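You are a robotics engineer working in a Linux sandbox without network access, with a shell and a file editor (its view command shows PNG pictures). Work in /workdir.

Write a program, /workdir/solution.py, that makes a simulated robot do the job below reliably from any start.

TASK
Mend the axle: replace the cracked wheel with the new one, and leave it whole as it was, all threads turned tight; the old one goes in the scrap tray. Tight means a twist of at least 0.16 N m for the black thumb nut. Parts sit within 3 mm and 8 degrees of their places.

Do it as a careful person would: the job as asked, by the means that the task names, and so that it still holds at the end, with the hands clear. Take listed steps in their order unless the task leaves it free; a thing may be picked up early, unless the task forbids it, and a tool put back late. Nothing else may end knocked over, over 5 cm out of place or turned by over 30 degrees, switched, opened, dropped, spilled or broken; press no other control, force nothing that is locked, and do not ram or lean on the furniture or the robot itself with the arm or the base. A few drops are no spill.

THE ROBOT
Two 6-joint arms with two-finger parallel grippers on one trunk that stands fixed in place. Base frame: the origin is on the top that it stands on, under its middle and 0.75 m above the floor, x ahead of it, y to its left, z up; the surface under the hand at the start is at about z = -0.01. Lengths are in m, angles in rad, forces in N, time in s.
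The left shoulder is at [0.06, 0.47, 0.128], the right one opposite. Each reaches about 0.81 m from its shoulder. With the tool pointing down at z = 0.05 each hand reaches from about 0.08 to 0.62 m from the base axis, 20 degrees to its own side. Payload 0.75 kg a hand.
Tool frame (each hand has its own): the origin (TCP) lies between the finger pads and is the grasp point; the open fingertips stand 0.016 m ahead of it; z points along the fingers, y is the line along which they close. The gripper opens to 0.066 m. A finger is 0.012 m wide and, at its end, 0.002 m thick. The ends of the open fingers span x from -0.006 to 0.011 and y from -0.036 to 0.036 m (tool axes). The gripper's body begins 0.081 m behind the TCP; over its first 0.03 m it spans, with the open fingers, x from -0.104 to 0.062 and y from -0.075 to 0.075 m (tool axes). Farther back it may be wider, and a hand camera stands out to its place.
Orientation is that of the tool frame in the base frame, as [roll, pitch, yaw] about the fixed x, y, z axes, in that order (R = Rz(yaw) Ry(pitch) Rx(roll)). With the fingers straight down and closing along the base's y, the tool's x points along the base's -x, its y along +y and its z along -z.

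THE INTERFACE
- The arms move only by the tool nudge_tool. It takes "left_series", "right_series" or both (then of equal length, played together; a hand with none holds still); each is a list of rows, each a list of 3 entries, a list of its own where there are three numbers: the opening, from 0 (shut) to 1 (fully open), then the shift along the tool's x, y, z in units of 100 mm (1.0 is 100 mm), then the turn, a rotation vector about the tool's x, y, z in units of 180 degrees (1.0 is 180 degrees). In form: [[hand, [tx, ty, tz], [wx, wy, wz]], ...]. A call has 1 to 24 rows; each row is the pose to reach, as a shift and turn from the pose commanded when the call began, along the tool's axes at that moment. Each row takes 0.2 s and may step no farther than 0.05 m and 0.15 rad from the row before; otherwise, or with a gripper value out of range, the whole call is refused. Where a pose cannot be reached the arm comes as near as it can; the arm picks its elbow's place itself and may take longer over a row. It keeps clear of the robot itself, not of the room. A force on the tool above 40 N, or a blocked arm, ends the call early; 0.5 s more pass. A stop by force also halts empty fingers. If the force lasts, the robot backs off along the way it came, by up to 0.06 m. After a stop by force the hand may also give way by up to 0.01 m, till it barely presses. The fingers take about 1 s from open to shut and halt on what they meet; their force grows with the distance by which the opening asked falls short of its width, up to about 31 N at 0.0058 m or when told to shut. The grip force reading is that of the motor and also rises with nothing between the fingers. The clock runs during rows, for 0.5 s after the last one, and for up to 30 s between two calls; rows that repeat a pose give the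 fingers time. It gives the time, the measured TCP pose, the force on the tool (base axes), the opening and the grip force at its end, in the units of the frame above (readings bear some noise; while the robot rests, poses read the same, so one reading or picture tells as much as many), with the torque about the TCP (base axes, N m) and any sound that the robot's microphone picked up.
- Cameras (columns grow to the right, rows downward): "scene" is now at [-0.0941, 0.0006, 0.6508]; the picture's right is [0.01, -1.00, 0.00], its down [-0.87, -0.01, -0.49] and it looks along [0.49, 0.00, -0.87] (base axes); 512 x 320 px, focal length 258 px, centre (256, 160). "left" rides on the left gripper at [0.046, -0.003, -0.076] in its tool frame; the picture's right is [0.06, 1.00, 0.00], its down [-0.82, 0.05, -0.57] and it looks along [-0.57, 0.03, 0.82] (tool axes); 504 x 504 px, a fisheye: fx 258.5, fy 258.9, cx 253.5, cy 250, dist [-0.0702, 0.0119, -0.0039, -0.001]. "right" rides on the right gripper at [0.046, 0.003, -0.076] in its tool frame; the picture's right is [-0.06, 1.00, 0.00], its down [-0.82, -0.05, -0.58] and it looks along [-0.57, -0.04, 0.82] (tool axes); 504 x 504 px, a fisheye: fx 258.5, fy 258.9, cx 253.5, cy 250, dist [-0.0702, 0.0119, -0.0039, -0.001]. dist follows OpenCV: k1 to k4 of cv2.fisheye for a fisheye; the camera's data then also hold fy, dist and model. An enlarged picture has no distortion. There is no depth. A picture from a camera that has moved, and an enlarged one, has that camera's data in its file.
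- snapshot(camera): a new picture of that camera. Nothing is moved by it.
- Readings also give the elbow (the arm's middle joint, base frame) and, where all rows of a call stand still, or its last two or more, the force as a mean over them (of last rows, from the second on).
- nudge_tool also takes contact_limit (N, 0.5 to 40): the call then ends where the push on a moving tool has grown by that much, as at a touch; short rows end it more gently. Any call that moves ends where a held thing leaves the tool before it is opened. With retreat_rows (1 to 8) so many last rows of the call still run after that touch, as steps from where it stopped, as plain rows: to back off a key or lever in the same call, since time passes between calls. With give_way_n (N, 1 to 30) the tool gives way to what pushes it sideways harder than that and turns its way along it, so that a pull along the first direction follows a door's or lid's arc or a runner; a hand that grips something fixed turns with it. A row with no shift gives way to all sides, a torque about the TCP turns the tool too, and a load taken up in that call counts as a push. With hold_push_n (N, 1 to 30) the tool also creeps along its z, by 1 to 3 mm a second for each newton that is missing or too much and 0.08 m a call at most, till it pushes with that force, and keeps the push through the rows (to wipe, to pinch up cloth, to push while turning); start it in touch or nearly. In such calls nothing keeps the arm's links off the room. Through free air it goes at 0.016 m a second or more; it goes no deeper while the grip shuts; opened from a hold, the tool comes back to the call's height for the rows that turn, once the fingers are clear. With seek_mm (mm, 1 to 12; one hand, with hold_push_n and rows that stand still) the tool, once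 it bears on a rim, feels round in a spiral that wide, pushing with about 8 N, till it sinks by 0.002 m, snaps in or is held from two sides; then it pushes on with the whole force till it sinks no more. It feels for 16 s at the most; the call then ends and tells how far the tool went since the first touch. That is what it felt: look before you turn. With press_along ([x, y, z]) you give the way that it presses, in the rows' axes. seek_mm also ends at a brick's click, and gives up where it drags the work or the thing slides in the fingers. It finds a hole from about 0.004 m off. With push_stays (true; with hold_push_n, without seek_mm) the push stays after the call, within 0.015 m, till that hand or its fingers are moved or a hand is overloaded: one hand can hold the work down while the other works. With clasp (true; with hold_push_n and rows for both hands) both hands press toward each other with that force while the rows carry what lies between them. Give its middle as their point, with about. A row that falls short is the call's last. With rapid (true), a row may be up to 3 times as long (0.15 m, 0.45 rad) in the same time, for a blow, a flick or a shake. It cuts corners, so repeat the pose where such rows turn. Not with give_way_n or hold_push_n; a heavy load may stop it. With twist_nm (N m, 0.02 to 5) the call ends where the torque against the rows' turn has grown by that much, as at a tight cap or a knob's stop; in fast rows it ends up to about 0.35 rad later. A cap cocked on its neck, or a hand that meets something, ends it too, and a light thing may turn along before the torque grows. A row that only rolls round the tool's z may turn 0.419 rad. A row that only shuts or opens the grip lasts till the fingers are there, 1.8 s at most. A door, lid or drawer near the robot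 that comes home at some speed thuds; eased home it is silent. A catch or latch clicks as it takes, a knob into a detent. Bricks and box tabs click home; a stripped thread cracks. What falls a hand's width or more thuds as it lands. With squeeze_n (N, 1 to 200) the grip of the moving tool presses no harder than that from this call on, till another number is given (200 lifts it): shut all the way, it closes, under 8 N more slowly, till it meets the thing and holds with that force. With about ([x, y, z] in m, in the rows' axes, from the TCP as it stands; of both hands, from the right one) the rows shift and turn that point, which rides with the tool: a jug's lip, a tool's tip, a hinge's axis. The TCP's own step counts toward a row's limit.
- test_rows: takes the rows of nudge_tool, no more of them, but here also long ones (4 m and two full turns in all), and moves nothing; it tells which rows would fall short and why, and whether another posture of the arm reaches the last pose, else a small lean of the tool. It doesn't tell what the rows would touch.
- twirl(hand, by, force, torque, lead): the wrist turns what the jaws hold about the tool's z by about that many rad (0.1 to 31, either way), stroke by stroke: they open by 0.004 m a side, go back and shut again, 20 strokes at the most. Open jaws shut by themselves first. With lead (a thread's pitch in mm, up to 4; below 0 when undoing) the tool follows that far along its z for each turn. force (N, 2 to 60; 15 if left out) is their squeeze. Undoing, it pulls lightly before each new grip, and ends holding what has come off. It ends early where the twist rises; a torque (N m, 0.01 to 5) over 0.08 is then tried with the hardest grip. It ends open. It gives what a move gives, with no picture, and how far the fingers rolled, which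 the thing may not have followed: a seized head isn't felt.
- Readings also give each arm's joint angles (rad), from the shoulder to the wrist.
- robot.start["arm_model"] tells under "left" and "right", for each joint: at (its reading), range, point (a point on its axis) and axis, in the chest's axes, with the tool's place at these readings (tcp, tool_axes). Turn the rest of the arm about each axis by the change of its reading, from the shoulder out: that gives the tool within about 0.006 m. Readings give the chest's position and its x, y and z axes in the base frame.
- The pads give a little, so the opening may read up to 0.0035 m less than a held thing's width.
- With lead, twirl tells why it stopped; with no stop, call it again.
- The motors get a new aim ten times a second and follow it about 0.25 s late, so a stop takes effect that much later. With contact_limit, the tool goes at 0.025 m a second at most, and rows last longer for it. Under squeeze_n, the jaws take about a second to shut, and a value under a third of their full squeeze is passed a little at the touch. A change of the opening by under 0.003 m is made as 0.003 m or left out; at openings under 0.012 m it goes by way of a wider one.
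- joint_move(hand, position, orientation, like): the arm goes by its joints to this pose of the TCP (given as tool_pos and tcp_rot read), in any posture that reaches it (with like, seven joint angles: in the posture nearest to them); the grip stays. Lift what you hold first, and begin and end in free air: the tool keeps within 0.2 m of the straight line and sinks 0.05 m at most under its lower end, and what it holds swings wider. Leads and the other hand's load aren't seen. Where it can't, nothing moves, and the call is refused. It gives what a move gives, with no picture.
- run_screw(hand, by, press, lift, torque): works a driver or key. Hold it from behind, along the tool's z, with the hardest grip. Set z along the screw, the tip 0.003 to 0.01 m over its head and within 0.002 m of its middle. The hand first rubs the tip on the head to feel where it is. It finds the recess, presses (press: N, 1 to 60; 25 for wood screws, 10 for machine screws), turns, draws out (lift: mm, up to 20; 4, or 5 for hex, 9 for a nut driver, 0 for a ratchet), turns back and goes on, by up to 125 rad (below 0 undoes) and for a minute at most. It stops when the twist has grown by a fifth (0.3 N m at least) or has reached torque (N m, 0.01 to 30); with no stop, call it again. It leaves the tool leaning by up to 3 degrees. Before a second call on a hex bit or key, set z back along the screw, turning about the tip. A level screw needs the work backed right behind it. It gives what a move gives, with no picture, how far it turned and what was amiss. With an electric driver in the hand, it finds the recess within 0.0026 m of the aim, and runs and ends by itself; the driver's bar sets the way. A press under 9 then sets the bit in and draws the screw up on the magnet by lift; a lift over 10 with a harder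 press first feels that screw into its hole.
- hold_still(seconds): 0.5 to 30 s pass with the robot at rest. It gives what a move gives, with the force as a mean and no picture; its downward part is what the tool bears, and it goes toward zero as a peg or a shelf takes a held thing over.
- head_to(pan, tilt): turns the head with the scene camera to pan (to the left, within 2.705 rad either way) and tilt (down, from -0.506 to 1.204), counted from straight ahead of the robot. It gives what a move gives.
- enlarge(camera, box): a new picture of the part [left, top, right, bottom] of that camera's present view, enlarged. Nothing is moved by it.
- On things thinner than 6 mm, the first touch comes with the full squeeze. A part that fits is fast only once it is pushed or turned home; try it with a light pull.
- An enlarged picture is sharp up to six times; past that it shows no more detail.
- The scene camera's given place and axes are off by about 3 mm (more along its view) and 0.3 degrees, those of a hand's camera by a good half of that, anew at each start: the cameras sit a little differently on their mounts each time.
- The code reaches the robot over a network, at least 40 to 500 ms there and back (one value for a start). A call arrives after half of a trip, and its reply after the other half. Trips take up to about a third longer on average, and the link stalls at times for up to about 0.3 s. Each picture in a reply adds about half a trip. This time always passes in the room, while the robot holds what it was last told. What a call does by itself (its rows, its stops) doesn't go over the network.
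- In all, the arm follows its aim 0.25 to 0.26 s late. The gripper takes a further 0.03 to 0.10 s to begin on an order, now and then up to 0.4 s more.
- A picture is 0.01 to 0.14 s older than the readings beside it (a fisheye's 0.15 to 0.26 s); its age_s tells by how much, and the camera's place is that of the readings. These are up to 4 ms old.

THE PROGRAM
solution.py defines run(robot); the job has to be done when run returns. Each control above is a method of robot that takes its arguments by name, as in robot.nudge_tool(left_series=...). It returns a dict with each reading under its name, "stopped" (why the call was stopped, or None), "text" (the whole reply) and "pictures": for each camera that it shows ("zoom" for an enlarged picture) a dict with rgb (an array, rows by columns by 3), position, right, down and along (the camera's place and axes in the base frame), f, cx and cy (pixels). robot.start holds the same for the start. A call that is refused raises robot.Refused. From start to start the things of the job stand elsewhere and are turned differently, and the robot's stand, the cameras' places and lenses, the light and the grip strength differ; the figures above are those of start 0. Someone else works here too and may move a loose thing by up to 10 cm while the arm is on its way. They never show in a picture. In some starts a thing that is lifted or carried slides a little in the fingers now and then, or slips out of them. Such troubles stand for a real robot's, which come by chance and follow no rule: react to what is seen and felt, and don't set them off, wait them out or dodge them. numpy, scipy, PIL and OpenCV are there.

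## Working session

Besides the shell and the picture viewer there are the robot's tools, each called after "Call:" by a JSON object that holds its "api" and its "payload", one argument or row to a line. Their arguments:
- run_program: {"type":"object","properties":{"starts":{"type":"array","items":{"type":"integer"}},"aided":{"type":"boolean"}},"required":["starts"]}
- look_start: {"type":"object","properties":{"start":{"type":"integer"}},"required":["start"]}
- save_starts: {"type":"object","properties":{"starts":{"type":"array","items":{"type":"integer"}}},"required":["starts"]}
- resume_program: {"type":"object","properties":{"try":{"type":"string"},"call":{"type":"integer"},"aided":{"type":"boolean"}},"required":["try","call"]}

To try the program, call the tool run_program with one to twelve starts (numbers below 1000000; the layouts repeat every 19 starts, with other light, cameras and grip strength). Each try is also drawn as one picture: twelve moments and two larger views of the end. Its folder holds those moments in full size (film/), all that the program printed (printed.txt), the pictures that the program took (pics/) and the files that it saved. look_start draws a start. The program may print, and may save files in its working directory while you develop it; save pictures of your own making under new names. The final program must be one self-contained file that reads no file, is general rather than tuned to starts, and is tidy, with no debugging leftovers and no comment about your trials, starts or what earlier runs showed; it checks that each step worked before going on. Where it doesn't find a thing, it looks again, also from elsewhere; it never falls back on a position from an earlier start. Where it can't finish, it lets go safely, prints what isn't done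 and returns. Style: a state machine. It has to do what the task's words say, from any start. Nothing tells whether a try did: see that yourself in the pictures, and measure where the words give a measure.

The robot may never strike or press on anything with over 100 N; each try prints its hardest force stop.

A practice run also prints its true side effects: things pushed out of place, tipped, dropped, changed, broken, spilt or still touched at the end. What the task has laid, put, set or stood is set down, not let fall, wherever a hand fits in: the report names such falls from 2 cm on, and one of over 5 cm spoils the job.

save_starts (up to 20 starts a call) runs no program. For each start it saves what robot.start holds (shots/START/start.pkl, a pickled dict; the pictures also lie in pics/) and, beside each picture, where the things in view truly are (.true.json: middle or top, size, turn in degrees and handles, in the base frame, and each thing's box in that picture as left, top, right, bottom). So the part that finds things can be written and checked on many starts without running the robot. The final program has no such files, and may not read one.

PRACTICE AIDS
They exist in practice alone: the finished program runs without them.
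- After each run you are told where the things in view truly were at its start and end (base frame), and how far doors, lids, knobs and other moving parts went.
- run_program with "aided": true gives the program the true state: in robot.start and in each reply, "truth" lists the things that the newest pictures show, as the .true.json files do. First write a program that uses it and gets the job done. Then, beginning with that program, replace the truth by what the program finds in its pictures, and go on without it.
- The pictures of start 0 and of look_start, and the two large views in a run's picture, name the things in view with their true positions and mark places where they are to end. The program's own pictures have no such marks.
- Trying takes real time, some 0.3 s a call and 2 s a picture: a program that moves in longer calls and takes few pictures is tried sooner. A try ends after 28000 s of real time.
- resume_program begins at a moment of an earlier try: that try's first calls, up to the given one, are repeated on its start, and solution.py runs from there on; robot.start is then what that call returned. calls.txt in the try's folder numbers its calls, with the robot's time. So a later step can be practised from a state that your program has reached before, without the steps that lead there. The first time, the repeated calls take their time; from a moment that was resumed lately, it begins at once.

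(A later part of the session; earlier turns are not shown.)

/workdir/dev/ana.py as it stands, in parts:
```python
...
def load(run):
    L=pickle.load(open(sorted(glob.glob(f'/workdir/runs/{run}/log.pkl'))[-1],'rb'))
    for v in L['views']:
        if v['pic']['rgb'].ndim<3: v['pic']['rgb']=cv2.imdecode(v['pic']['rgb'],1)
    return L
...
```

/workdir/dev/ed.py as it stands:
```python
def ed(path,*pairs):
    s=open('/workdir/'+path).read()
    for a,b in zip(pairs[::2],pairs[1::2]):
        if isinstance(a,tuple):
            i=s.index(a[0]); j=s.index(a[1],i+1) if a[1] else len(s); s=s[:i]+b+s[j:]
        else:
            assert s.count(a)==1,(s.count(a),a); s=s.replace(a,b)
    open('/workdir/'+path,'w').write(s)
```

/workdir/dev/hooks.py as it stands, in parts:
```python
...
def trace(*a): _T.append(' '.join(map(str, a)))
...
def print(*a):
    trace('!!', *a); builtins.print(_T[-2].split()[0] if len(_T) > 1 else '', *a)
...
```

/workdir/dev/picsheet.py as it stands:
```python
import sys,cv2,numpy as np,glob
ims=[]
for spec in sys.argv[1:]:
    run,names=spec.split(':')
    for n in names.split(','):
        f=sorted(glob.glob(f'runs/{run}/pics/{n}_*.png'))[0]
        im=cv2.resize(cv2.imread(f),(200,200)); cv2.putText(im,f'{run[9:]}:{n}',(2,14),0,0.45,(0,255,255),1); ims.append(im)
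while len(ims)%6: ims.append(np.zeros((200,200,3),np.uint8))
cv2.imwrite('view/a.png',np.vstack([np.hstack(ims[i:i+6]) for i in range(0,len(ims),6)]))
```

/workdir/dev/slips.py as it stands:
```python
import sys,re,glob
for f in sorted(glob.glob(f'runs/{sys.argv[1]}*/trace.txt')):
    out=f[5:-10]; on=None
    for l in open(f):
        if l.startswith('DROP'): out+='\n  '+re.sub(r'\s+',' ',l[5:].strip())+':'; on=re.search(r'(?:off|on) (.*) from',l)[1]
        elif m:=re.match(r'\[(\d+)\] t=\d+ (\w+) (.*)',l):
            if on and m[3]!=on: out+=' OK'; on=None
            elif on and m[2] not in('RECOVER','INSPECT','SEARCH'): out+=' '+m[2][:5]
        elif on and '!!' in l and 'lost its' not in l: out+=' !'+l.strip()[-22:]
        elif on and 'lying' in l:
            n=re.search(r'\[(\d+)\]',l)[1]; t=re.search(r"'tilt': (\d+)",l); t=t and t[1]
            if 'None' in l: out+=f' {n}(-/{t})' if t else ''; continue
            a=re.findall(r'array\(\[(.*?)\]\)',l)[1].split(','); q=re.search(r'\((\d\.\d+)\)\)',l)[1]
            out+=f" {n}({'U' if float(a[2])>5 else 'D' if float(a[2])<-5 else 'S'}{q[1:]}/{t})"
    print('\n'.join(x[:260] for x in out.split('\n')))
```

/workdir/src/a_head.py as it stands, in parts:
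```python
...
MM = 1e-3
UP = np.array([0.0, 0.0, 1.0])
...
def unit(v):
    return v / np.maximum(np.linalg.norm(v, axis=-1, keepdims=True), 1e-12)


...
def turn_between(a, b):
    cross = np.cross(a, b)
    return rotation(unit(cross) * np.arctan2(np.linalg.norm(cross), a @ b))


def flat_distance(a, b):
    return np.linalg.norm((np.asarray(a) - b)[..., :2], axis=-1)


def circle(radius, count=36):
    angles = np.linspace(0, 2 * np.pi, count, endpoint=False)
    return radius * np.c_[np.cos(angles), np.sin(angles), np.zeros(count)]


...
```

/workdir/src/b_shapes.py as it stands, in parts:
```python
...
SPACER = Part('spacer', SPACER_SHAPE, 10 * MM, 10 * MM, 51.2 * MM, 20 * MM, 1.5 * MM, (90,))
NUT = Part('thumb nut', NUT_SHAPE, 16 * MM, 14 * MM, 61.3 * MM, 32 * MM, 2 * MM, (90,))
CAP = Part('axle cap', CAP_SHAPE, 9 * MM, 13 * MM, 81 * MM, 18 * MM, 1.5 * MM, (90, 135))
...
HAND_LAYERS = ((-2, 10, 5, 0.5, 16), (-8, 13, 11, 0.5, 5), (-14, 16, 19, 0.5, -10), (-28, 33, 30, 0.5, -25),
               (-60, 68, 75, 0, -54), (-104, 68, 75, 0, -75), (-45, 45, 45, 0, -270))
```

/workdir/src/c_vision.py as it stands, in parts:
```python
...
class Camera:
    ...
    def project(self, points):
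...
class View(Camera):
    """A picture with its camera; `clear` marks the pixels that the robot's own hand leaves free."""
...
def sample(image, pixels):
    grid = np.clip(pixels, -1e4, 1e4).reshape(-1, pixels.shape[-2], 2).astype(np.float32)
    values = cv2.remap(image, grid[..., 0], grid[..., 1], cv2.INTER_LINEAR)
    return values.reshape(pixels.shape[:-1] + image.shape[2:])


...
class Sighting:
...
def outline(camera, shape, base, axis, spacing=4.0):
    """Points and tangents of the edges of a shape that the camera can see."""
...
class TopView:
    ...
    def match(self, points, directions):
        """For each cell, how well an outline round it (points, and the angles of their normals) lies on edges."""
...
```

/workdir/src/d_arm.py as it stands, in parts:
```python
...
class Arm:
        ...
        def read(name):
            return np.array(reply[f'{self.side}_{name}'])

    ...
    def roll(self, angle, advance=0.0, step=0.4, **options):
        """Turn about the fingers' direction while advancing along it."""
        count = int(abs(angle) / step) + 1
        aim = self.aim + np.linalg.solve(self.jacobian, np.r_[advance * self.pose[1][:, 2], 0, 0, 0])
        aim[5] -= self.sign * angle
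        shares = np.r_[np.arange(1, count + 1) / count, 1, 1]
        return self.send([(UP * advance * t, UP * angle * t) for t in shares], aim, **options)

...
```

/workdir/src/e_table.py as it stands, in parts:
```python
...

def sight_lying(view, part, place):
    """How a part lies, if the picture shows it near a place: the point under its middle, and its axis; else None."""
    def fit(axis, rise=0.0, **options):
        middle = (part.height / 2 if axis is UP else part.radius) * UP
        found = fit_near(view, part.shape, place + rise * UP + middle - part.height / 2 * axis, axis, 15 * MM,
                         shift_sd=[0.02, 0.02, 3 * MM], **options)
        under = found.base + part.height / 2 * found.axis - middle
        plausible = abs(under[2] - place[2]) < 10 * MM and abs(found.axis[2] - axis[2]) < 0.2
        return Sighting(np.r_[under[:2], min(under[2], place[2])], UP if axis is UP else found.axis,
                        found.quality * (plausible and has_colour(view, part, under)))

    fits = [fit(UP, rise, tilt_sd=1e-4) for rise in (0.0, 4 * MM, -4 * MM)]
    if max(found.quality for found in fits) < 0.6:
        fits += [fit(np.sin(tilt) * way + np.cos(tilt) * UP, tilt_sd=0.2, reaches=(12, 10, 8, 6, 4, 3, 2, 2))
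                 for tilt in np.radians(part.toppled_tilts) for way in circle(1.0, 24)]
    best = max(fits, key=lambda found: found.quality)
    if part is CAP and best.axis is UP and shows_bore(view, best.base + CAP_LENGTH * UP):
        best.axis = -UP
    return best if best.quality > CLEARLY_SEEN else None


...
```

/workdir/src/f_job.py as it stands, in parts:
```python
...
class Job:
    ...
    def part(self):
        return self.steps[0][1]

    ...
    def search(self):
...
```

Call:
{"api": "run_program", "payload": {
  "starts": [200,201,202,203,204,205,206,207,208,209],
  "aided": true
}}

```text
start 200: the program ran to its end; ended at 1491 s after 931 calls; force stops 0; side effects: none; picture: runs/059_start200/film.png
truly, at the start (base frame, m): new wheel middle [0.21, 0.181, 0.019], turned -47.0 degrees; red dust shield middle [0.242, 0.011, 0.104], turned -95.0 degrees; black thumb nut middle [0.242, 0.011, 0.126], turned -95.0 degrees; blue axle cap middle [0.242, 0.011, 0.146], turned -95.0 degrees; cracked wheel middle [0.242, 0.011, 0.079], turned -95.0 degrees; scrap tray top [0.182, -0.256, 0.002], turned -98.0 degrees; scrap tray middle [0.182, -0.256, 0.014], turned -98.0 degrees; wheel leaflet middle [0.552, -0.098, 0.13], turned -111.0 degrees
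truly, at the end (base frame, m): new wheel middle [0.242, 0.012, 0.079], turned -53.0 degrees; red dust shield middle [0.243, 0.011, 0.104], turned -85.0 degrees; steel spacer middle [0.243, 0.011, 0.114], turned -91.0 degrees; black thumb nut middle [0.242, 0.011, 0.126], turned -41.0 degrees; blue axle cap middle [0.242, 0.011, 0.146], turned -148.0 degrees; cracked wheel middle [0.183, -0.253, 0.023], turned 133.0 degrees; scrap tray top [0.182, -0.256, 0.002], turned -98.0 degrees; scrap tray middle [0.182, -0.256, 0.014], turned -98.0 degrees; wheel leaflet middle [0.552, -0.098, 0.13], turned -111.0 degrees
END 931 1491.0 steps left 0

start 201: the program ran to its end; ended at 1170 s after 776 calls; force stops 0; side effects: none; picture: runs/059_start201/film.png
truly, at the start (base frame, m): new wheel middle [0.277, 0.224, 0.018], turned 41.0 degrees; red dust shield middle [0.275, -0.011, 0.104], turned -98.0 degrees; steel spacer middle [0.275, -0.011, 0.113], turned -98.0 degrees; black thumb nut middle [0.275, -0.011, 0.126], turned -98.0 degrees; blue axle cap middle [0.275, -0.011, 0.146], turned -98.0 degrees; cracked wheel middle [0.275, -0.011, 0.078], turned -98.0 degrees; scrap tray top [0.198, -0.279, 0.001], turned -58.0 degrees; scrap tray middle [0.198, -0.279, 0.013], turned -58.0 degrees; wheel leaflet middle [0.623, -0.071, 0.13], turned -93.0 degrees
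truly, at the end (base frame, m): new wheel middle [0.276, -0.011, 0.078], turned 22.0 degrees; red dust shield middle [0.275, -0.01, 0.104], turned -106.0 degrees; steel spacer middle [0.276, -0.011, 0.113], turned -92.0 degrees; black thumb nut middle [0.275, -0.011, 0.126], turned 64.0 degrees; blue axle cap middle [0.275, -0.011, 0.146], turned -93.0 degrees; cracked wheel middle [0.197, -0.28, 0.022], turned -109.0 degrees; scrap tray top [0.198, -0.279, 0.001], turned -58.0 degrees; scrap tray middle [0.198, -0.279, 0.013], turned -58.0 degrees; wheel leaflet middle [0.623, -0.071, 0.13], turned -93.0 degrees
END 776 1170.1 steps left 0

start 202: the program ran to its end; ended at 1508 s after 958 calls; force stops 0; side effects: none; picture: runs/059_start202/film.png
truly, at the start (base frame, m): new wheel middle [0.239, 0.171, 0.016], turned 85.0 degrees; red dust shield middle [0.199, -0.007, 0.102], turned -82.0 degrees; black thumb nut middle [0.199, -0.007, 0.124], turned -82.0 degrees; blue axle cap middle [0.199, -0.007, 0.144], turned -82.0 degrees; cracked wheel middle [0.199, -0.007, 0.076], turned -82.0 degrees; scrap tray top [0.242, -0.203, -0.001], turned -97.0 degrees; scrap tray middle [0.242, -0.203, 0.011], turned -97.0 degrees; wheel leaflet middle [0.541, 0.102, 0.128], turned -87.0 degrees
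truly, at the end (base frame, m): new wheel middle [0.199, -0.007, 0.076], turned 71.0 degrees; red dust shield middle [0.199, -0.008, 0.102], turned -82.0 degrees; steel spacer middle [0.199, -0.007, 0.111], turned -84.0 degrees; black thumb nut middle [0.199, -0.007, 0.124], turned -38.0 degrees; blue axle cap middle [0.199, -0.007, 0.144], turned 178.0 degrees; cracked wheel middle [0.243, -0.204, 0.02], turned -100.0 degrees; scrap tray top [0.242, -0.203, -0.001], turned -97.0 degrees; scrap tray middle [0.242, -0.203, 0.011], turned -97.0 degrees; wheel leaflet middle [0.541, 0.102, 0.128], turned -87.0 degrees
END 958 1508.4 steps left 0

start 203: the program ran to its end; ended at 1384 s after 869 calls; force stops 3, the hardest at 47 N; side effects: none; picture: runs/059_start203/film.png
truly, at the start (base frame, m): new wheel middle [0.255, 0.277, 0.02], turned -38.0 degrees; red dust shield middle [0.28, -0.003, 0.105], turned -92.0 degrees; black thumb nut middle [0.28, -0.003, 0.127], turned -92.0 degrees; blue axle cap middle [0.28, -0.003, 0.148], turned -92.0 degrees; cracked wheel middle [0.28, -0.003, 0.08], turned -92.0 degrees; scrap tray top [0.297, -0.301, 0.003], turned -70.0 degrees; scrap tray middle [0.297, -0.301, 0.015], turned -70.0 degrees; wheel leaflet middle [0.618, 0.074, 0.132], turned -78.0 degrees
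truly, at the end (base frame, m): new wheel middle [0.28, -0.003, 0.08], turned 41.0 degrees; red dust shield middle [0.28, -0.003, 0.105], turned -90.0 degrees; steel spacer middle [0.28, -0.003, 0.115], turned -70.0 degrees; black thumb nut middle [0.315, -0.08, 0.006], turned 47.0 degrees; blue axle cap middle [0.109, -0.152, 0.006], turned -75.0 degrees; cracked wheel middle [0.291, -0.294, 0.024], turned -121.0 degrees; scrap tray top [0.297, -0.301, 0.003], turned -70.0 degrees; scrap tray middle [0.297, -0.301, 0.015], turned -70.0 degrees
END 869 1383.8 steps left 2

start 204: the program ran to its end; ended at 1312 s after 757 calls; force stops 0; side effects: none; picture: runs/059_start204/film.png
truly, at the start (base frame, m): new wheel middle [0.291, 0.218, 0.017], turned 79.0 degrees; red dust shield middle [0.213, 0.035, 0.102], turned -90.0 degrees; black thumb nut middle [0.213, 0.035, 0.124], turned -90.0 degrees; blue axle cap middle [0.213, 0.035, 0.144], turned -90.0 degrees; cracked wheel middle [0.213, 0.035, 0.077], turned -90.0 degrees; scrap tray top [0.285, -0.142, 0.0], turned -75.0 degrees; scrap tray middle [0.285, -0.142, 0.012], turned -75.0 degrees; wheel leaflet middle [0.592, 0.119, 0.128], turned -90.0 degrees
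truly, at the end (base frame, m): new wheel middle [0.213, 0.035, 0.077], turned 57.0 degrees; red dust shield middle [0.193, 0.067, 0.085], turned -103.0 degrees; steel spacer middle [0.326, 0.372, 0.001], turned -42.0 degrees; black thumb nut middle [0.375, 0.462, 0.003], turned 127.0 degrees; blue axle cap middle [0.043, 0.153, 0.003], turned -96.0 degrees; cracked wheel middle [0.285, -0.147, 0.021], turned -110.0 degrees; scrap tray top [0.285, -0.142, 0.0], turned -75.0 degrees; scrap tray middle [0.285, -0.142, 0.012], turned -75.0 degrees; wheel leaflet middle [0.592, 0.119, 0.128], turned -90.0 degrees
END 757 1311.6 steps left 4

start 205: the program ran to its end; ended at 1750 s after 952 calls; force stops 0; side effects: none; picture: runs/059_start205/film.png
truly, at the start (base frame, m): new wheel middle [0.173, 0.299, 0.011], turned 111.0 degrees; red dust shield middle [0.243, 0.002, 0.097], turned -90.0 degrees; black thumb nut middle [0.243, 0.002, 0.119], turned -90.0 degrees; blue axle cap middle [0.243, 0.002, 0.139], turned -90.0 degrees; cracked wheel middle [0.243, 0.002, 0.071], turned -90.0 degrees; scrap tray top [0.167, -0.232, -0.006], turned -75.0 degrees; scrap tray middle [0.167, -0.232, 0.006], turned -75.0 degrees; wheel leaflet middle [0.606, 0.039, 0.123], turned -91.0 degrees
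truly, at the end (base frame, m): new wheel middle [0.243, 0.002, 0.071], turned 116.0 degrees; red dust shield middle [0.243, 0.002, 0.097], turned -113.0 degrees; steel spacer middle [0.243, 0.002, 0.106], turned -84.0 degrees; black thumb nut middle [0.243, 0.002, 0.119], turned 29.0 degrees; blue axle cap middle [0.243, 0.002, 0.139], turned -57.0 degrees; cracked wheel middle [0.165, -0.236, 0.015], turned -128.0 degrees; scrap tray top [0.167, -0.234, -0.006], turned -75.0 degrees; scrap tray middle [0.167, -0.234, 0.006], turned -75.0 degrees
END 952 1750.1 steps left 0

start 206: the program ran to its end; ended at 1445 s after 875 calls; force stops 1, the hardest at 40 N; side effects: none; picture: runs/059_start206/film.png
truly, at the start (base frame, m): new wheel middle [0.304, 0.234, 0.012], turned -6.0 degrees; red dust shield middle [0.297, -0.033, 0.097], turned -87.0 degrees; black thumb nut middle [0.297, -0.033, 0.119], turned -87.0 degrees; blue axle cap middle [0.297, -0.033, 0.139], turned -87.0 degrees; cracked wheel middle [0.297, -0.033, 0.072], turned -87.0 degrees; scrap tray top [0.315, -0.326, -0.005], turned -116.0 degrees; scrap tray middle [0.315, -0.326, 0.007], turned -116.0 degrees; wheel leaflet middle [0.633, -0.13, 0.123], turned -95.0 degrees
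truly, at the end (base frame, m): new wheel middle [0.298, -0.033, 0.072], turned -27.0 degrees; red dust shield middle [0.298, -0.033, 0.097], turned -84.0 degrees; steel spacer middle [0.297, -0.033, 0.107], turned -95.0 degrees; black thumb nut middle [0.297, -0.033, 0.119], turned 60.0 degrees; blue axle cap middle [0.297, -0.033, 0.139], turned -19.0 degrees; cracked wheel middle [0.311, -0.326, 0.016], turned -125.0 degrees; scrap tray top [0.315, -0.326, -0.005], turned -116.0 degrees; scrap tray middle [0.315, -0.326, 0.007], turned -116.0 degrees; wheel leaflet middle [0.633, -0.13, 0.123], turned -95.0 degrees
END 875 1445.2 steps left 0

start 207: the program ran to its end; ended at 1402 s after 869 calls; force stops 0; side effects: none; picture: runs/059_start207/film.png
truly, at the start (base frame, m): new wheel middle [0.143, 0.234, 0.014], turned -79.0 degrees; red dust shield middle [0.286, -0.01, 0.099], turned -90.0 degrees; black thumb nut middle [0.286, -0.01, 0.121], turned -90.0 degrees; blue axle cap middle [0.286, -0.01, 0.141], turned -90.0 degrees; cracked wheel middle [0.286, -0.01, 0.074], turned -90.0 degrees; scrap tray top [0.396, -0.284, -0.003], turned -84.0 degrees; scrap tray middle [0.396, -0.284, 0.009], turned -84.0 degrees; wheel leaflet middle [0.666, 0.023, 0.125], turned -89.0 degrees
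truly, at the end (base frame, m): new wheel middle [0.286, -0.01, 0.074], turned -39.0 degrees; red dust shield middle [0.286, -0.01, 0.099], turned -83.0 degrees; steel spacer middle [0.286, -0.01, 0.109], turned -88.0 degrees; black thumb nut middle [0.286, -0.01, 0.121], turned -71.0 degrees; blue axle cap middle [0.286, -0.01, 0.141], turned -92.0 degrees; cracked wheel middle [0.39, -0.282, 0.018], turned -125.0 degrees; scrap tray top [0.396, -0.284, -0.003], turned -84.0 degrees; scrap tray middle [0.396, -0.284, 0.009], turned -84.0 degrees
END 869 1401.6 steps left 0

start 208: the program ran to its end; ended at 1579 s after 866 calls; force stops 0; side effects: none; picture: runs/059_start208/film.png
truly, at the start (base frame, m): new wheel middle [0.236, 0.187, 0.014], turned 10.0 degrees; red dust shield middle [0.192, 0.017, 0.1], turned -77.0 degrees; black thumb nut middle [0.192, 0.017, 0.122], turned -77.0 degrees; blue axle cap middle [0.192, 0.017, 0.142], turned -77.0 degrees; cracked wheel middle [0.192, 0.017, 0.074], turned -77.0 degrees; scrap tray top [0.269, -0.195, -0.003], turned -74.0 degrees; wheel leaflet middle [0.496, 0.129, 0.126], turned -63.0 degrees; scrap tray middle [0.269, -0.195, 0.009], turned -74.0 degrees
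truly, at the end (base frame, m): new wheel middle [0.192, 0.017, 0.074], turned -7.0 degrees; red dust shield middle [0.192, 0.017, 0.1], turned -78.0 degrees; steel spacer middle [0.192, 0.017, 0.109], turned -82.0 degrees; black thumb nut middle [0.192, 0.017, 0.122], turned 69.0 degrees; blue axle cap middle [0.192, 0.017, 0.142], turned -172.0 degrees; cracked wheel middle [0.265, -0.193, 0.018], turned -104.0 degrees; scrap tray top [0.269, -0.195, -0.003], turned -74.0 degrees; scrap tray middle [0.269, -0.195, 0.009], turned -74.0 degrees; wheel leaflet middle [0.496, 0.129, 0.126], turned -63.0 degrees
END 866 1579.0 steps left 0

start 209: the program ran to its end; ended at 1310 s after 826 calls; force stops 0; side effects: none; picture: runs/059_start209/film.png
truly, at the start (base frame, m): new wheel middle [0.363, 0.14, 0.011], turned 133.0 degrees; red dust shield middle [0.267, -0.027, 0.097], turned -98.0 degrees; black thumb nut middle [0.267, -0.027, 0.119], turned -98.0 degrees; blue axle cap middle [0.267, -0.027, 0.139], turned -98.0 degrees; cracked wheel middle [0.267, -0.027, 0.071], turned -98.0 degrees; scrap tray top [0.234, -0.217, -0.006], turned -116.0 degrees; scrap tray middle [0.234, -0.217, 0.006], turned -116.0 degrees; wheel leaflet middle [0.631, 0.058, 0.123], turned -89.0 degrees
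truly, at the end (base frame, m): new wheel middle [0.267, -0.026, 0.071], turned 114.0 degrees; red dust shield middle [0.331, -0.187, -0.001], turned 6.0 degrees; steel spacer middle [0.492, -0.335, -0.005], turned -141.0 degrees; black thumb nut middle [0.423, -0.264, -0.003], turned 16.0 degrees; blue axle cap middle [0.408, -0.347, -0.002], turned -82.0 degrees; cracked wheel middle [0.231, -0.22, 0.015], turned -108.0 degrees; scrap tray top [0.234, -0.217, -0.006], turned -116.0 degrees; scrap tray middle [0.234, -0.217, 0.006], turned -116.0 degrees
END 826 1310.4 steps left 4
```

```bash
cd /workdir && python dev/slips.py 059
```

```text
059_start200
  take off axle cap from axle [136.2 213.4 117.4]: 110(U.8/0) 114(U.81/0) OK
  take off thumb nut from axle [ -1. 2.1 130.4]: UNSCR LIFT_ SET_A 244(U.69/0) OK
  put on thumb nut from axle [114.3 287.5 69. ]: 621(U.63/0) 625(U.64/0) PICK_ PUT_O SCREW TIGHT OK
  put on axle cap from axle [130.6 209.9 127.7]: 798(S.68/86) 802(S.73/86) TURN_ FETCH 833(S.67/90) TURN_ 867(U.8/0) PICK_ PUT_O PRESS OK
059_start201
  take off dust shield from axle [ 3.2 0.9 118.5]: GRIP_ LIFT_ SET_A 304(U.87/0) OK
  take off cracked wheel from axle [ 1.5 2.9 101.5]: GRIP_ LIFT_ SCRAP 378(U.7/0) OK
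  put on new wheel from axle [ -0. 0.4 144.2]: OK
  put on thumb nut from axle [ 1.1 4. 115.7]: SCREW TIGHT OK
059_start202
  take off spacer from axle [-149.9 -136.7 32.7]: 237(U.75/0) 241(U.64/0) OK
  take off cracked wheel from axle [ 2.3 5.3 105.1]: GRIP_ LIFT_ SCRAP 363(U.71/0) OK
  put on thumb nut from axle [ 169.7 -408.1 128.1]: 664(U.58/0) 669(U.63/0) PICK_ PUT_O SCREW TIGHT OK
  put on axle cap from axle [ 234.3 -276.8 71.9]: 852(S.46/90) 856(S.63/90) TURN_ 898(U.74/0) PICK_ PUT_O PRESS OK
059_start203
  take off dust shield from axle [ 94.9 178.9 -0.6]: 302(U.83/0) 306(U.89/0) OK
  put on spacer from axle [ 0.6 -0.8 110.6]: OK
  put on thumb nut from axle [ 96.1 -103.3 124.6]: 607(U.59/180) 610(-/180) 614(-/180) 618(S.54/180) 622(-/180) 626(S.49/180) 630(S.45/180) TURN_ FETCH !s now the measured one 668(S.49/180) 673(-/180) 676(U.59/180) 680(S.49/180) 684(-/180) 688(S.63/180) 693(-/
059_start204
  take off axle cap from axle [-167.4 111.2 -5.1]: 109(D.73/180) 113(D.75/180) TURN_ 147(S.8/86) TURN_ 181(U.86/0) OK
  take off dust shield from axle [ 0.6 -2.2 105.4]: GRIP_ LIFT_ SET_A 393(U.88/0) OK
  put on dust shield from axle [-20.1 33. 125.9]: !eld is not to be found !eld is not to be found !eld is not to be found !eld is not to be found !eld is not to be found !eld is not to be found !eld is not to be found !eld is not to be found GIVE_ !t, put on t
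059_start205
  take off axle cap from axle [ 90.6 234. 29.5]: 103(U.78/0) 107(U.8/0) OK
  take off spacer from axle [ 1.9 0.7 117.4]: GRIP_ LIFT_ SET_A 276(U.97/0) OK
  take off dust shield from axle [ 108.1 -177.9 127.8]: 329(U.87/0) 333(U.88/0) OK
  put on axle cap from axle [ 87.5 232. 127.8]: 835(S.67/90) 839(S.71/90) TURN_ 886(U.83/0) PICK_ PUT_O PRESS OK
059_start206
  take off axle cap from axle [-191.3 -112.2 -4.5]: 111(D.56/180) 115(D.69/180) TURN_ 148(S.85/86) TURN_ !s now the measured one 171(S.66/86) TURN_ FETCH 204(S.68/90) TURN_ 235(S.79/90) TURN_ 270(U.76/0) OK
  take off spacer from axle [ 151.4 -405.6 129. ]: 418(U.81/0) 422(U.89/0) OK
  put on dust shield from axle [ 0.3 0.2 115.5]: OK
  put on axle cap from axle [ 2. 0.6 115.8]: !!! PUT_ON: dropped PRESS OK
059_start207
  take off dust shield from axle [117.7 317.7 122.6]: 290(U.85/0) 294(U.86/0) OK
  take off cracked wheel from axle [ 1. 2.1 119.9]: GRIP_ LIFT_ SCRAP 366(U.78/0) OK
  put on new wheel from axle [-91.4 140.8 150.2]: 417(U.75/0) 421(U.85/0) PICK_ PUT_O OK
  put on thumb nut from axle [-14.7 -31.3 125.2]: 663(-/0) 667(-/0) 670(U.75/0) 674(U.77/0) PICK_ PUT_O SCREW TIGHT OK
059_start208
  take off spacer from axle [ 280.8 -305.7 128.3]: 264(U.81/0) 268(U.85/0) OK
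  take off cracked wheel from axle [ 1. 1.8 74.9]: GRIP_ LIFT_ SCRAP 379(U.76/0) OK
  put on new wheel from axle [ -0. -2.7 138.5]: OK
  put on axle cap from axle [-54.9 79. 125.6]: 701(D.65/180) 705(D.67/180) TURN_ FETCH 737(D.69/180) TURN_ 776(S.75/90) TURN_ 812(U.77/0) PICK_ PUT_O PRESS OK
059_start209
  take off axle cap from axle [ 150.6 -260. 120.4]: 108(S.56/86) 112(S.74/86) TURN_ 144(-/180) 163(D.63/180) 167(D.69/180) TURN_ 205(S.61/86) TURN_ 242(U.72/0) OK
  take off cracked wheel from axle [ 1.2 3.7 119.2]: GRIP_ LIFT_ SCRAP 500(U.7/0) OK
  put on dust shield from axle [ 54.5 -172.6 128.2]: 619(U.76/180) !eld is not to be found 649(U.77/180) !eld is not to be found 679(U.76/180) !eld is not to be found 709(U.78/180) !eld is not to be found 739(U.78/180) !eld is not to be found !eld is not to be
```

```bash
cd /workdir && sed -n '/DROP put on thumb/,$p' runs/059_start203/trace.txt | grep -v -E "axle \[|RECOVER|INSPECT|on axle" | cut -c1-190 | head -24; echo; grep -B5 -A1 "measured one" runs/059_start206/trace.txt | cut -c1-200 | head -7; echo;  sed -n '/DROP put on dust/,$p' runs/059_start209/trace.txt | grep -E "lying|plan" | head -2 | cut -c1-200; python dev/picsheet.py 059_start203:$(python - <<'E'
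import glob,re
z=sorted(glob.glob('runs/059_start203/pics/*_zoom.png'))
print(','.join(re.search(r'/(\d+)_zoom',x)[1] for x in z if 660<int(re.search(r'/(\d+)_zoom',x)[1])<735))
E
)
```

```text
!! PUT_ON: the right hand has lost its hold
[589] t=822 SEARCH thumb nut
    [607] lying (array([303. , -78.2,   4.3]), array([ 0.,  0., 10.]), np.float64(0.59)) {'centre': [0.315, -0.08, 0.006], 'tilt': 180}
    [607] plan right lean 0.0 at [303.  -78.2   4.9] yaw False
    [610] lying None {'centre': [0.315, -0.08, 0.006], 'tilt': 180}
    [614] lying None {'centre': [0.315, -0.08, 0.006], 'tilt': 180}
    [618] lying (array([567.4, -66. ,   4.5]), array([ 8.7, -5. ,  0.2]), np.float64(0.54)) {'centre': [0.315, -0.08, 0.006], 'tilt': 180}
    [618] plan right lean 0.4 at [567.4 -66.    4.9] yaw 0.4
    [622] lying None {'centre': [0.315, -0.08, 0.006], 'tilt': 180}
    [626] lying (array([603.5, -76.7,   4.9]), array([ 7.2,  7. , -0.2]), np.float64(0.49)) {'centre': [0.315, -0.08, 0.006], 'tilt': 180}
    [626] plan right lean 0.5 at [603.5 -76.7   4.9] yaw 0.0
    [630] lying (array([613.1, -58.1,   4.6]), array([ 2.8,  9.6, -0.3]), np.float64(0.45)) {'centre': [0.315, -0.08, 0.006], 'tilt': 180}
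[630] t=902 TURN_UP thumb nut
[630] t=902 FETCH_OUT thumb nut
  <636 fetch_out/grip_at/settle/correct> stopped in row 1 (right hand): the force on the tool passed its limit at 47 N (the readings are from after the 
!! FETCH_OUT: stopped in row 1 (right hand): the force on the tool passed its limit at 47 N (the readings are from after the stop); the commanded pose is now the measured one
[649] t=932 SEARCH thumb nut
    [649] plan right lean 0.5 at [613.1 -58.1   4.6] yaw False
    [668] lying (array([597. ,   8.5,   4.4]), array([ 3.1,  9.4, -1.7]), np.float64(0.49)) {'centre': [0.315, -0.08, 0.006], 'tilt': 180}
    [668] plan left lean 0.5 at [597.    8.5   4.9] yaw False
    [673] lying None {'centre': [0.315, -0.08, 0.006], 'tilt': 180}
    [676] lying (array([303.2, -78.1,   4.3]), array([ 0.,  0., 10.]), np.float64(0.59)) {'centre': [0.315, -0.08, 0.006], 'tilt': 180}
    [676] plan right lean 0.5 at [303.2 -78.1   4.9] yaw False
    [680] lying (array([226.1,   9.1,   4.9]), array([ 9.9, -0.5,  1.2]), np.float64(0.49)) {'centre': [0.315, -0.08, 0.006], 'tilt': 180}

[146] t=263 SEARCH axle cap
    [146] plan right lean 0.0 at [ 100.  -150.    -3.9] yaw 0.0
    [148] lying (array([  92. , -150. ,   -5.5]), array([9.5, 3. , 0.7]), np.float64(0.85)) {'centre': [0.096, -0.15, -0.001], 'tilt': 86}
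[148] t=266 TURN_UP axle cap
  <154 turn_up/grip_at/settle/move> stopped in row 9 (right hand): the force on the tool passed its limit at 40 N (the readings are from after the 
!! TURN_UP: stopped in row 9 (right hand): the force on the tool passed its limit at 40 N (the readings are from after the stop); the commanded pose is now the measured one
[154] t=287 RECOVER axle cap

    [619] lying (array([ 319.2, -187.4,   -4.7]), array([ 0.,  0., 10.]), np.float64(0.76)) {'centre': [0.331, -0.187, -0.001], 'tilt': 180}
    [619] plan right lean 0.0 at [ 319.2 -187.4   -4.7] yaw False
```

View /workdir/view/a.png

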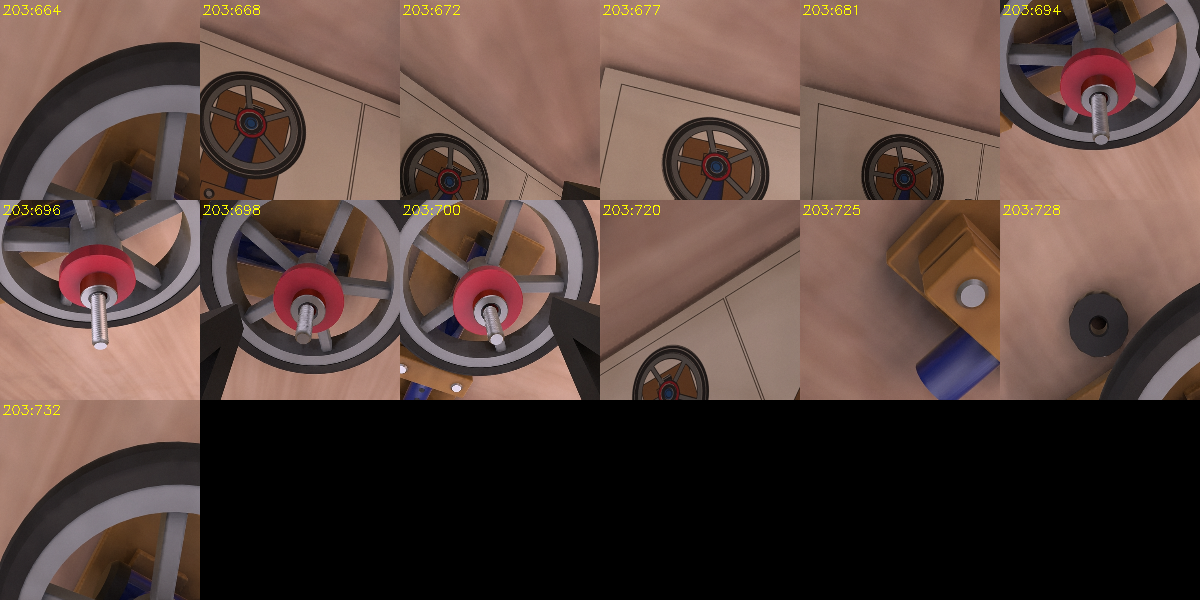

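```bash
cd /workdir && cat > dev/e10.py <<'E'
import pickle,glob,re,sys,cv2,numpy as np
src=''.join(open(f).read() for f in sorted(glob.glob('src/*.py'))); exec(src)
np.set_printoptions(precision=2,suppress=True,linewidth=200)
P={p.name:p for p in (SPACER,NUT,CAP)}
out=[]
for d in sorted(glob.glob('runs/04[6-9]_*')+glob.glob('runs/05[579]_*')):
    try: L=pickle.load(open(d+'/log.pkl','rb'))
    except Exception as e: continue
    views={v['n']:v for v in L['views']}; part=None
    for l in open(d+'/trace.txt'):
        if m:=re.match(r'\[\d+\] t=\d+ \w+ (.*)',l): part=P.get(m[1])
        elif 'lying (' in l and part:
            n=int(re.search(r'\[(\d+)\]',l)[1]); b,a=[np.array(eval(x)) for x in re.findall(r'array\((\[.*?\])\)',l)]; q=float(re.search(r'\((\d\.\d+)\)\)',l)[1])
            t=re.search(r"'centre': (\[.*?\])",l)
            true=None if not t else flat_distance(eval(t[1]),b/1e3)<0.03
            v=views[n]
            out.append(dict(run=d[5:],n=n,part=part.name,base=b/1e3,axis=unit(a),q=q,true=true,v=v,high='places_to' in v['stack']))
pickle.dump(out,open('/tmp/lying.pkl','wb'))
for high in (True,False):
  for top in (True,False):
    for true in (True,False,None):
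        x=sorted(o['q'] for o in out if o['high']==high and (abs(o['axis'][2])<0.9)==top and o['true']==true)
        print('high' if high else 'hover','toppled' if top else 'upright',true,len(x),x[:9],x[-5:])
E
python dev/e10.py; python - <<'E'
import pickle,numpy as np
np.set_printoptions(precision=3,suppress=True,linewidth=200)
L=pickle.load(open('/workdir/runs/059_start206/log.pkl','rb'))
for n in (152,153,154):
    s,p,ax,f,m,w,ang=L['poses'][n]; print(n,p,'z',ax[:,2],'x',ax[:,0],f,m,ang)
print([e[3]['text'][-700:] for e in L['log'] if e[0]==154][0])
E
```

```text
high toppled True 18 [0.46, 0.52, 0.53, 0.56, 0.56, 0.6, 0.61, 0.63, 0.65] [0.7, 0.71, 0.73, 0.8, 0.81]
high toppled False 9 [0.49, 0.49, 0.49, 0.5, 0.54, 0.61, 0.63, 0.63, 0.68] [0.54, 0.61, 0.63, 0.63, 0.68]
high toppled None 1 [0.65] [0.65]
high upright True 29 [0.54, 0.56, 0.57, 0.58, 0.59, 0.59, 0.61, 0.62, 0.63] [0.84, 0.92, 0.93, 0.93, 0.94]
high upright False 3 [0.61, 0.68, 0.93] [0.61, 0.68, 0.93]
high upright None 1 [0.7] [0.7]
hover toppled True 47 [0.56, 0.58, 0.61, 0.62, 0.63, 0.66, 0.67, 0.68, 0.69] [0.83, 0.83, 0.85, 0.85, 0.86]
hover toppled False 5 [0.45, 0.51, 0.66, 0.69, 0.69] [0.45, 0.51, 0.66, 0.69, 0.69]
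hover toppled None 1 [0.67] [0.67]
hover upright True 135 [0.55, 0.61, 0.63, 0.64, 0.64, 0.64, 0.64, 0.66, 0.67] [0.97, 0.97, 0.97, 0.97, 0.97]
hover upright False 8 [0.71, 0.71, 0.71, 0.73, 0.75, 0.88, 0.92, 0.93] [0.73, 0.75, 0.88, 0.92, 0.93]
hover upright None 8 [0.74, 0.74, 0.8, 0.9, 0.9, 0.94, 0.94, 0.96] [0.9, 0.9, 0.94, 0.94, 0.96]
152 [ 0.095 -0.15   0.063] z [ 0.005 -0.006 -1.   ] x [-0.953 -0.303 -0.002] [0.5 0.9 1.6] [-0.05  0.05  0.03] [ 1.474  0.061  2.102 -0.046  0.987  1.205]
153 [ 0.095 -0.151  0.061] z [ 0.003 -0.011 -1.   ] x [-0.953 -0.303  0.001] [-0.2 -2.3  1.7] [ 0.09 -0.02  0.08] [ 1.473  0.065  2.104 -0.044  0.986  1.204]
154 [ 0.093 -0.146  0.047] z [-0.517 -0.164 -0.84 ] x [-0.804 -0.244  0.542] [-2.2 -1.1  4.4] [ 0.52 -0.86 -0.48] [1.213 0.316 1.928 0.413 1.308 0.748]
_tool_pos: [0.098, -0.148, 0.0369]
right_tcp_rot: [-3.079, -0.544, -2.888]
right_ft_force: [-2.2, -1.1, 4.4]
right_moment: [0.52, -0.86, -0.48]
right_gripper_width: 0.0337
right_finger_force: 0.1
right_joint angles: [1.211, 0.318, 0.0, 1.927, 0.414, 1.309, 0.749]
right_elbow: [0.1129, -0.3298, 0.3949]
right joints allow a turn about the tool's z of: [2.269, -3.665]
chest position: [-0.0, -0.0001, 0.128]
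chest axes: [[1.0, 0.0, 0.0], [0.0, 1.0, 0.0], [0.0, 0.0, 1.0]]
head pan, tilt: [-0.103, 0.831]
stops so far: 1, the hardest at 40 N
stopped in row 9 (right hand): the force on the tool passed its limit at 40 N (the readings are from after the stop); the commanded pose is now the measured one
```

```bash
cd /workdir && sed -n 1,75p src/c_vision.py | grep -n -A14 "^class View\|^def sample" | head -40; cat > dev/e11.py <<'E'
import pickle,glob,re,sys,cv2,numpy as np
src=''.join(open(f).read() for f in sorted(glob.glob('src/*.py'))); exec(src)
np.set_printoptions(precision=2,suppress=True,linewidth=200)
P={p.name:p for p in (SPACER,NUT,CAP)}
out=pickle.load(open('/tmp/lying.pkl','rb')); ims=[]; res={}
for o in out:
    if abs(o['axis'][2])>0.9: continue
    v=o['v']; pic=dict(v['pic'],rgb=cv2.imdecode(v['pic']['rgb'],1)); view=View(pic,v['pos'],v['axes']); part=P[o['part']]
    mid=o['base']+part.radius*UP
    ring=view.project(mid+circle(part.radius+8*MM)@view.axes)
    c=np.log(sample(view.image,ring)+25)
    inner=np.log(sample(view.image,view.project(np.vstack([mid+circle(r)@view.axes for r in (2*MM,4*MM,5*MM)])))+25)
    plain=(np.linalg.norm(c-np.roll(c,1,0),axis=1)<0.15).mean()
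    res.setdefault((o['true'],o['part']),[]).append(round(plain,2))
    if not o['true']:
        im=pic['rgb'][...,::-1].copy()
        for p in view.project(outline(view,part.shape,mid-part.height/2*o['axis'],o['axis'])[0]): cv2.circle(im,tuple(int(x) for x in p),2,(0,255,0),-1)
        im=cv2.resize(im,(170,170)); cv2.putText(im,f"{o['run'][:3]}:{o['n']} {o['q']} {plain:.2f}",(2,12),0,0.4,(0,255,255),1); ims.append(im)
for k,v in res.items(): print(k,len(v),[float(x) for x in sorted(v)[:14]])
while len(ims)%8: ims.append(ims[0]*0)
cv2.imwrite('view/a.png',np.vstack([np.hstack(ims[i:i+8]) for i in range(0,len(ims),8)]))
E
python dev/e11.py
```

```text
44:class View(Camera):
45-    """A picture with its camera; `clear` marks the pixels that the robot's own hand leaves free."""
46-
47-    def __init__(self, data, position, axes, clear=None):
48-        super().__init__(data, position, axes)
49-        self.image = cv2.GaussianBlur(np.asarray(data['rgb'], np.float32), (0, 0), 1.0)
50-        self.clear = np.ones(self.image.shape[:2], np.float32) if clear is None else clear
51-
52-
53:def sample(image, pixels):
54-    grid = np.clip(pixels, -1e4, 1e4).reshape(-1, pixels.shape[-2], 2).astype(np.float32)
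55-    values = cv2.remap(image, grid[..., 0], grid[..., 1], cv2.INTER_LINEAR)
56-    return values.reshape(pixels.shape[:-1] + image.shape[2:])
57-
58-
59-@dataclass
60-class Sighting:
61-    base: np.ndarray    # middle of the underside
62-    axis: np.ndarray
63-    quality: float      # share of the expected outline that shows as an edge
64-
65-
66-def outline(camera, shape, base, axis, spacing=4.0):
67-    """Points and tangents of the edges of a shape that the camera can see."""
(np.True_, 'axle cap') 32 [0.97, 1.0, 1.0, 1.0, 1.0, 1.0, 1.0, 1.0, 1.0, 1.0, 1.0, 1.0, 1.0, 1.0]
(np.True_, 'spacer') 25 [0.81, 0.81, 0.89, 0.89, 0.92, 0.92, 0.97, 0.97, 0.97, 0.97, 0.97, 1.0, 1.0, 1.0]
(np.True_, 'thumb nut') 8 [0.78, 0.78, 0.86, 0.94, 0.97, 1.0, 1.0, 1.0]
(np.False_, 'axle cap') 1 [1.0]
(None, 'axle cap') 2 [1.0, 1.0]
(np.False_, 'thumb nut') 13 [0.44, 0.53, 0.58, 0.61, 0.61, 0.67, 0.69, 0.72, 0.75, 0.75, 0.75, 0.81, 0.81]
```

View /workdir/view/a.png

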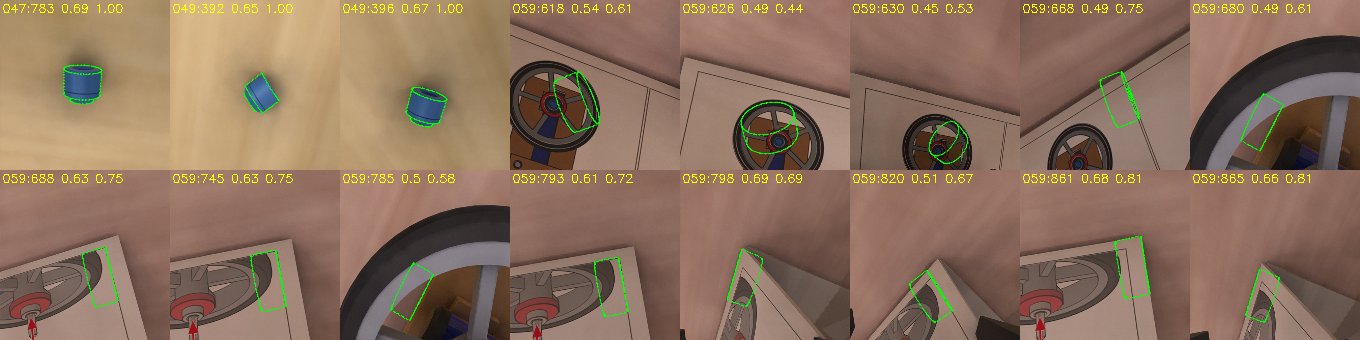

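```bash
cd /workdir && cat > dev/e12.py <<'E'
import pickle,glob,re,sys,cv2,numpy as np
src=''.join(open(f).read() for f in sorted(glob.glob('src/*.py'))); exec(src)
P={p.name:p for p in (SPACER,NUT,CAP)}
out=pickle.load(open('/tmp/lying.pkl','rb')); res={}
for o in out:
    top=abs(o['axis'][2])<0.9
    v=o['v']; pic=dict(v['pic'],rgb=cv2.imdecode(v['pic']['rgb'],1)); view=View(pic,v['pos'],v['axes']); part=P[o['part']]
    mid=o['base']+(part.radius if top else part.height/2)*UP
    def shades(r): return np.log(sample(view.image,view.project(mid+circle(r)@view.axes))+25)
    inner,ring=shades(3.5*MM),shades(part.radius+8*MM)
    d=np.linalg.norm(inner[:,None]-ring,axis=2)
    warm=lambda c:c[:,0]-c[:,2]
    false=o['run']=='059_start203' and not o['true']
    m=dict(pairs20=np.percentile(d,20),pairs10=np.percentile(d,10),cool=np.median(warm(ring))-np.median(warm(inner)),ratio=np.median(warm(inner))/np.median(warm(ring)),
       spread=np.percentile(d,50)/np.percentile(np.linalg.norm(ring[:,None]-ring,axis=2),50))
    for k,x in m.items(): res.setdefault((k,'FALSE' if false else o['part'],top),[]).append(round(float(x),2))
for k,v in sorted(res.items()):
    if k[0]!='ratio': print(*k,len(v),sorted(v)[:6] if k[1]!='FALSE' else sorted(v))
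E
python dev/e12.py
```

```text
cool FALSE True 13 [-0.45, -0.41, -0.25, -0.24, -0.11, -0.0, 0.01, 0.03, 0.03, 0.05, 0.06, 0.08, 0.09]
cool axle cap False 82 [0.56, 0.67, 0.7, 0.72, 0.76, 0.78]
cool axle cap True 35 [0.88, 0.89, 0.9, 0.91, 0.91, 0.91]
cool spacer False 49 [0.06, 0.07, 0.09, 0.09, 0.1, 0.1]
cool spacer True 25 [0.3, 0.3, 0.3, 0.3, 0.3, 0.3]
cool thumb nut False 53 [0.06, 0.06, 0.06, 0.06, 0.07, 0.07]
cool thumb nut True 8 [-0.03, 0.37, 0.38, 0.38, 0.39, 0.39]
pairs10 FALSE True 13 [0.02, 0.03, 0.03, 0.04, 0.04, 0.08, 0.11, 0.12, 0.14, 0.14, 0.15, 0.17, 0.25]
pairs10 axle cap False 82 [0.66, 0.67, 0.68, 0.68, 0.7, 0.71]
pairs10 axle cap True 35 [0.61, 0.64, 0.65, 0.7, 0.7, 0.71]
pairs10 spacer False 49 [0.24, 0.24, 0.25, 0.25, 0.29, 0.31]
pairs10 spacer True 25 [0.12, 0.14, 0.16, 0.19, 0.2, 0.23]
pairs10 thumb nut False 53 [0.4, 0.4, 0.44, 0.48, 0.54, 0.67]
pairs10 thumb nut True 8 [0.07, 0.41, 0.5, 0.52, 0.67, 0.69]
pairs20 FALSE True 13 [0.06, 0.09, 0.12, 0.15, 0.16, 0.19, 0.23, 0.27, 0.38, 0.41, 0.44, 0.48, 0.48]
pairs20 axle cap False 82 [0.68, 0.68, 0.69, 0.69, 0.72, 0.72]
pairs20 axle cap True 35 [0.63, 0.66, 0.67, 0.72, 0.73, 0.73]
pairs20 spacer False 49 [0.25, 0.26, 0.35, 0.4, 0.4, 0.42]
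pairs20 spacer True 25 [0.17, 0.21, 0.25, 0.26, 0.26, 0.26]
pairs20 thumb nut False 53 [0.74, 0.76, 0.78, 0.84, 0.84, 0.89]
pairs20 thumb nut True 8 [0.12, 0.56, 0.59, 0.65, 0.71, 0.75]
spread FALSE True 13 [0.52, 0.62, 1.04, 1.05, 1.1, 1.13, 1.31, 1.33, 1.37, 1.44, 1.48, 1.9, 2.58]
spread axle cap False 82 [8.43, 8.52, 8.63, 9.42, 9.46, 10.08]
spread axle cap True 35 [4.31, 5.92, 8.02, 8.47, 8.62, 8.77]
spread spacer False 49 [6.13, 7.12, 8.06, 8.33, 8.4, 8.61]
spread spacer True 25 [1.82, 1.91, 2.16, 2.41, 2.43, 2.44]
spread thumb nut False 53 [3.71, 3.83, 3.9, 4.1, 4.56, 5.85]
spread thumb nut True 8 [0.84, 3.49, 4.22, 5.96, 6.44, 11.01]
```

```bash
cd /workdir && python - <<'E'
s=open('dev/e12.py').read()
s=s.replace("inner,ring=shades(3.5*MM),","inner,ring=np.log(sample(view.image,view.project(mid+circle(part.radius-2.5*MM)@turn_between(UP,o['axis']).T))+25),")
s=s.replace("if k[0]!='ratio'","if k[0] in('cool','spread')")
open('dev/e12.py','w').write(s)
E
python dev/e12.py
```

```text
cool FALSE True 13 [-0.26, -0.25, -0.01, 0.0, -0.0, 0.01, 0.02, 0.03, 0.04, 0.05, 0.07, 0.09, 0.1]
cool axle cap False 82 [0.87, 0.88, 0.89, 0.89, 0.91, 0.92]
cool axle cap True 35 [0.89, 0.89, 0.91, 0.92, 0.92, 0.94]
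cool spacer False 49 [0.19, 0.19, 0.23, 0.23, 0.26, 0.26]
cool spacer True 25 [0.23, 0.32, 0.32, 0.32, 0.32, 0.32]
cool thumb nut False 53 [0.21, 0.22, 0.22, 0.22, 0.23, 0.24]
cool thumb nut True 8 [-0.04, 0.36, 0.36, 0.37, 0.37, 0.37]
spread FALSE True 13 [0.72, 0.74, 1.01, 1.04, 1.07, 1.09, 1.27, 1.31, 1.39, 1.39, 1.45, 1.55, 1.59]
spread axle cap False 82 [7.64, 8.36, 8.49, 9.27, 9.35, 9.45]
spread axle cap True 35 [4.35, 6.35, 8.08, 9.09, 9.26, 9.42]
spread spacer False 49 [2.23, 2.28, 2.32, 2.34, 2.45, 2.53]
spread spacer True 25 [1.62, 2.38, 2.41, 2.47, 2.5, 2.69]
spread thumb nut False 53 [2.47, 2.49, 2.59, 2.63, 3.77, 3.94]
spread thumb nut True 8 [0.75, 4.26, 4.84, 6.89, 7.25, 15.1]
```

```bash
cd /workdir && python - <<'E'
exec(open('dev/ed.py').read())
ed('src/e_table.py',
"def sight_lying(view, part, place):",
'''def stands_out(view, part, middle, axis):
    """Whether something of a part's size is cooler in hue than the wood round it."""
    rings = circle(part.radius - 2.5 * MM) @ turn_between(UP, axis).T, circle(part.radius + 8 * MM) @ view.axes
    shades = np.log(sample(view.image, view.project(middle + np.array(rings))) + 25)
    own, ground = np.median(shades[..., 0] - shades[..., 2], axis=1)
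    return own < ground - 0.12


def sight_lying(view, part, place):''',
"        return Sighting(np.r_[under[:2], min(",
"        plausible &= axis is UP or stands_out(view, part, under + middle, found.axis)\n        return Sighting(np.r_[under[:2], min(")
ed('src/b_shapes.py',"(-104, 68, 75, 0, -75), (-45, 45, 45, 0, -270))","(-104, 68, 75, 0, -75), (-104, 68, 75, 0, -105), (-104, 68, 75, 0, -135),\n               (-45, 45, 45, 0, -270))")
E
cat > dev/e13.py <<'E'
import pickle,glob,re,sys,cv2,numpy as np,collections
src=''.join(open(f).read() for f in sorted(glob.glob('src/*.py'))); exec(src)
P={p.name:p for p in (SPACER,NUT,CAP)}
c=collections.Counter()
for o in pickle.load(open('/tmp/lying.pkl','rb')):
    if abs(o['axis'][2])>0.9: continue
    v=o['v']; pic=dict(v['pic'],rgb=cv2.imdecode(v['pic']['rgb'],1)); view=View(pic,v['pos'],v['axes']); part=P[o['part']]
    r=sight_lying(view,part,o['base'])
    c[o['run']=='059_start203',part.name,r is not None]+=1
    if o['run']=='059_start203' and r is not None: print(o['n'],r.quality,r.axis)
print(c)
E
python dev/e13.py
```

```text
618 0.46005558323215795 [ 0.46144906  0.88677158 -0.02647504]
Counter({(False, 'axle cap', True): 35, (False, 'spacer', True): 25, (True, 'thumb nut', False): 12, (False, 'thumb nut', True): 8, (True, 'thumb nut', True): 1})
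```

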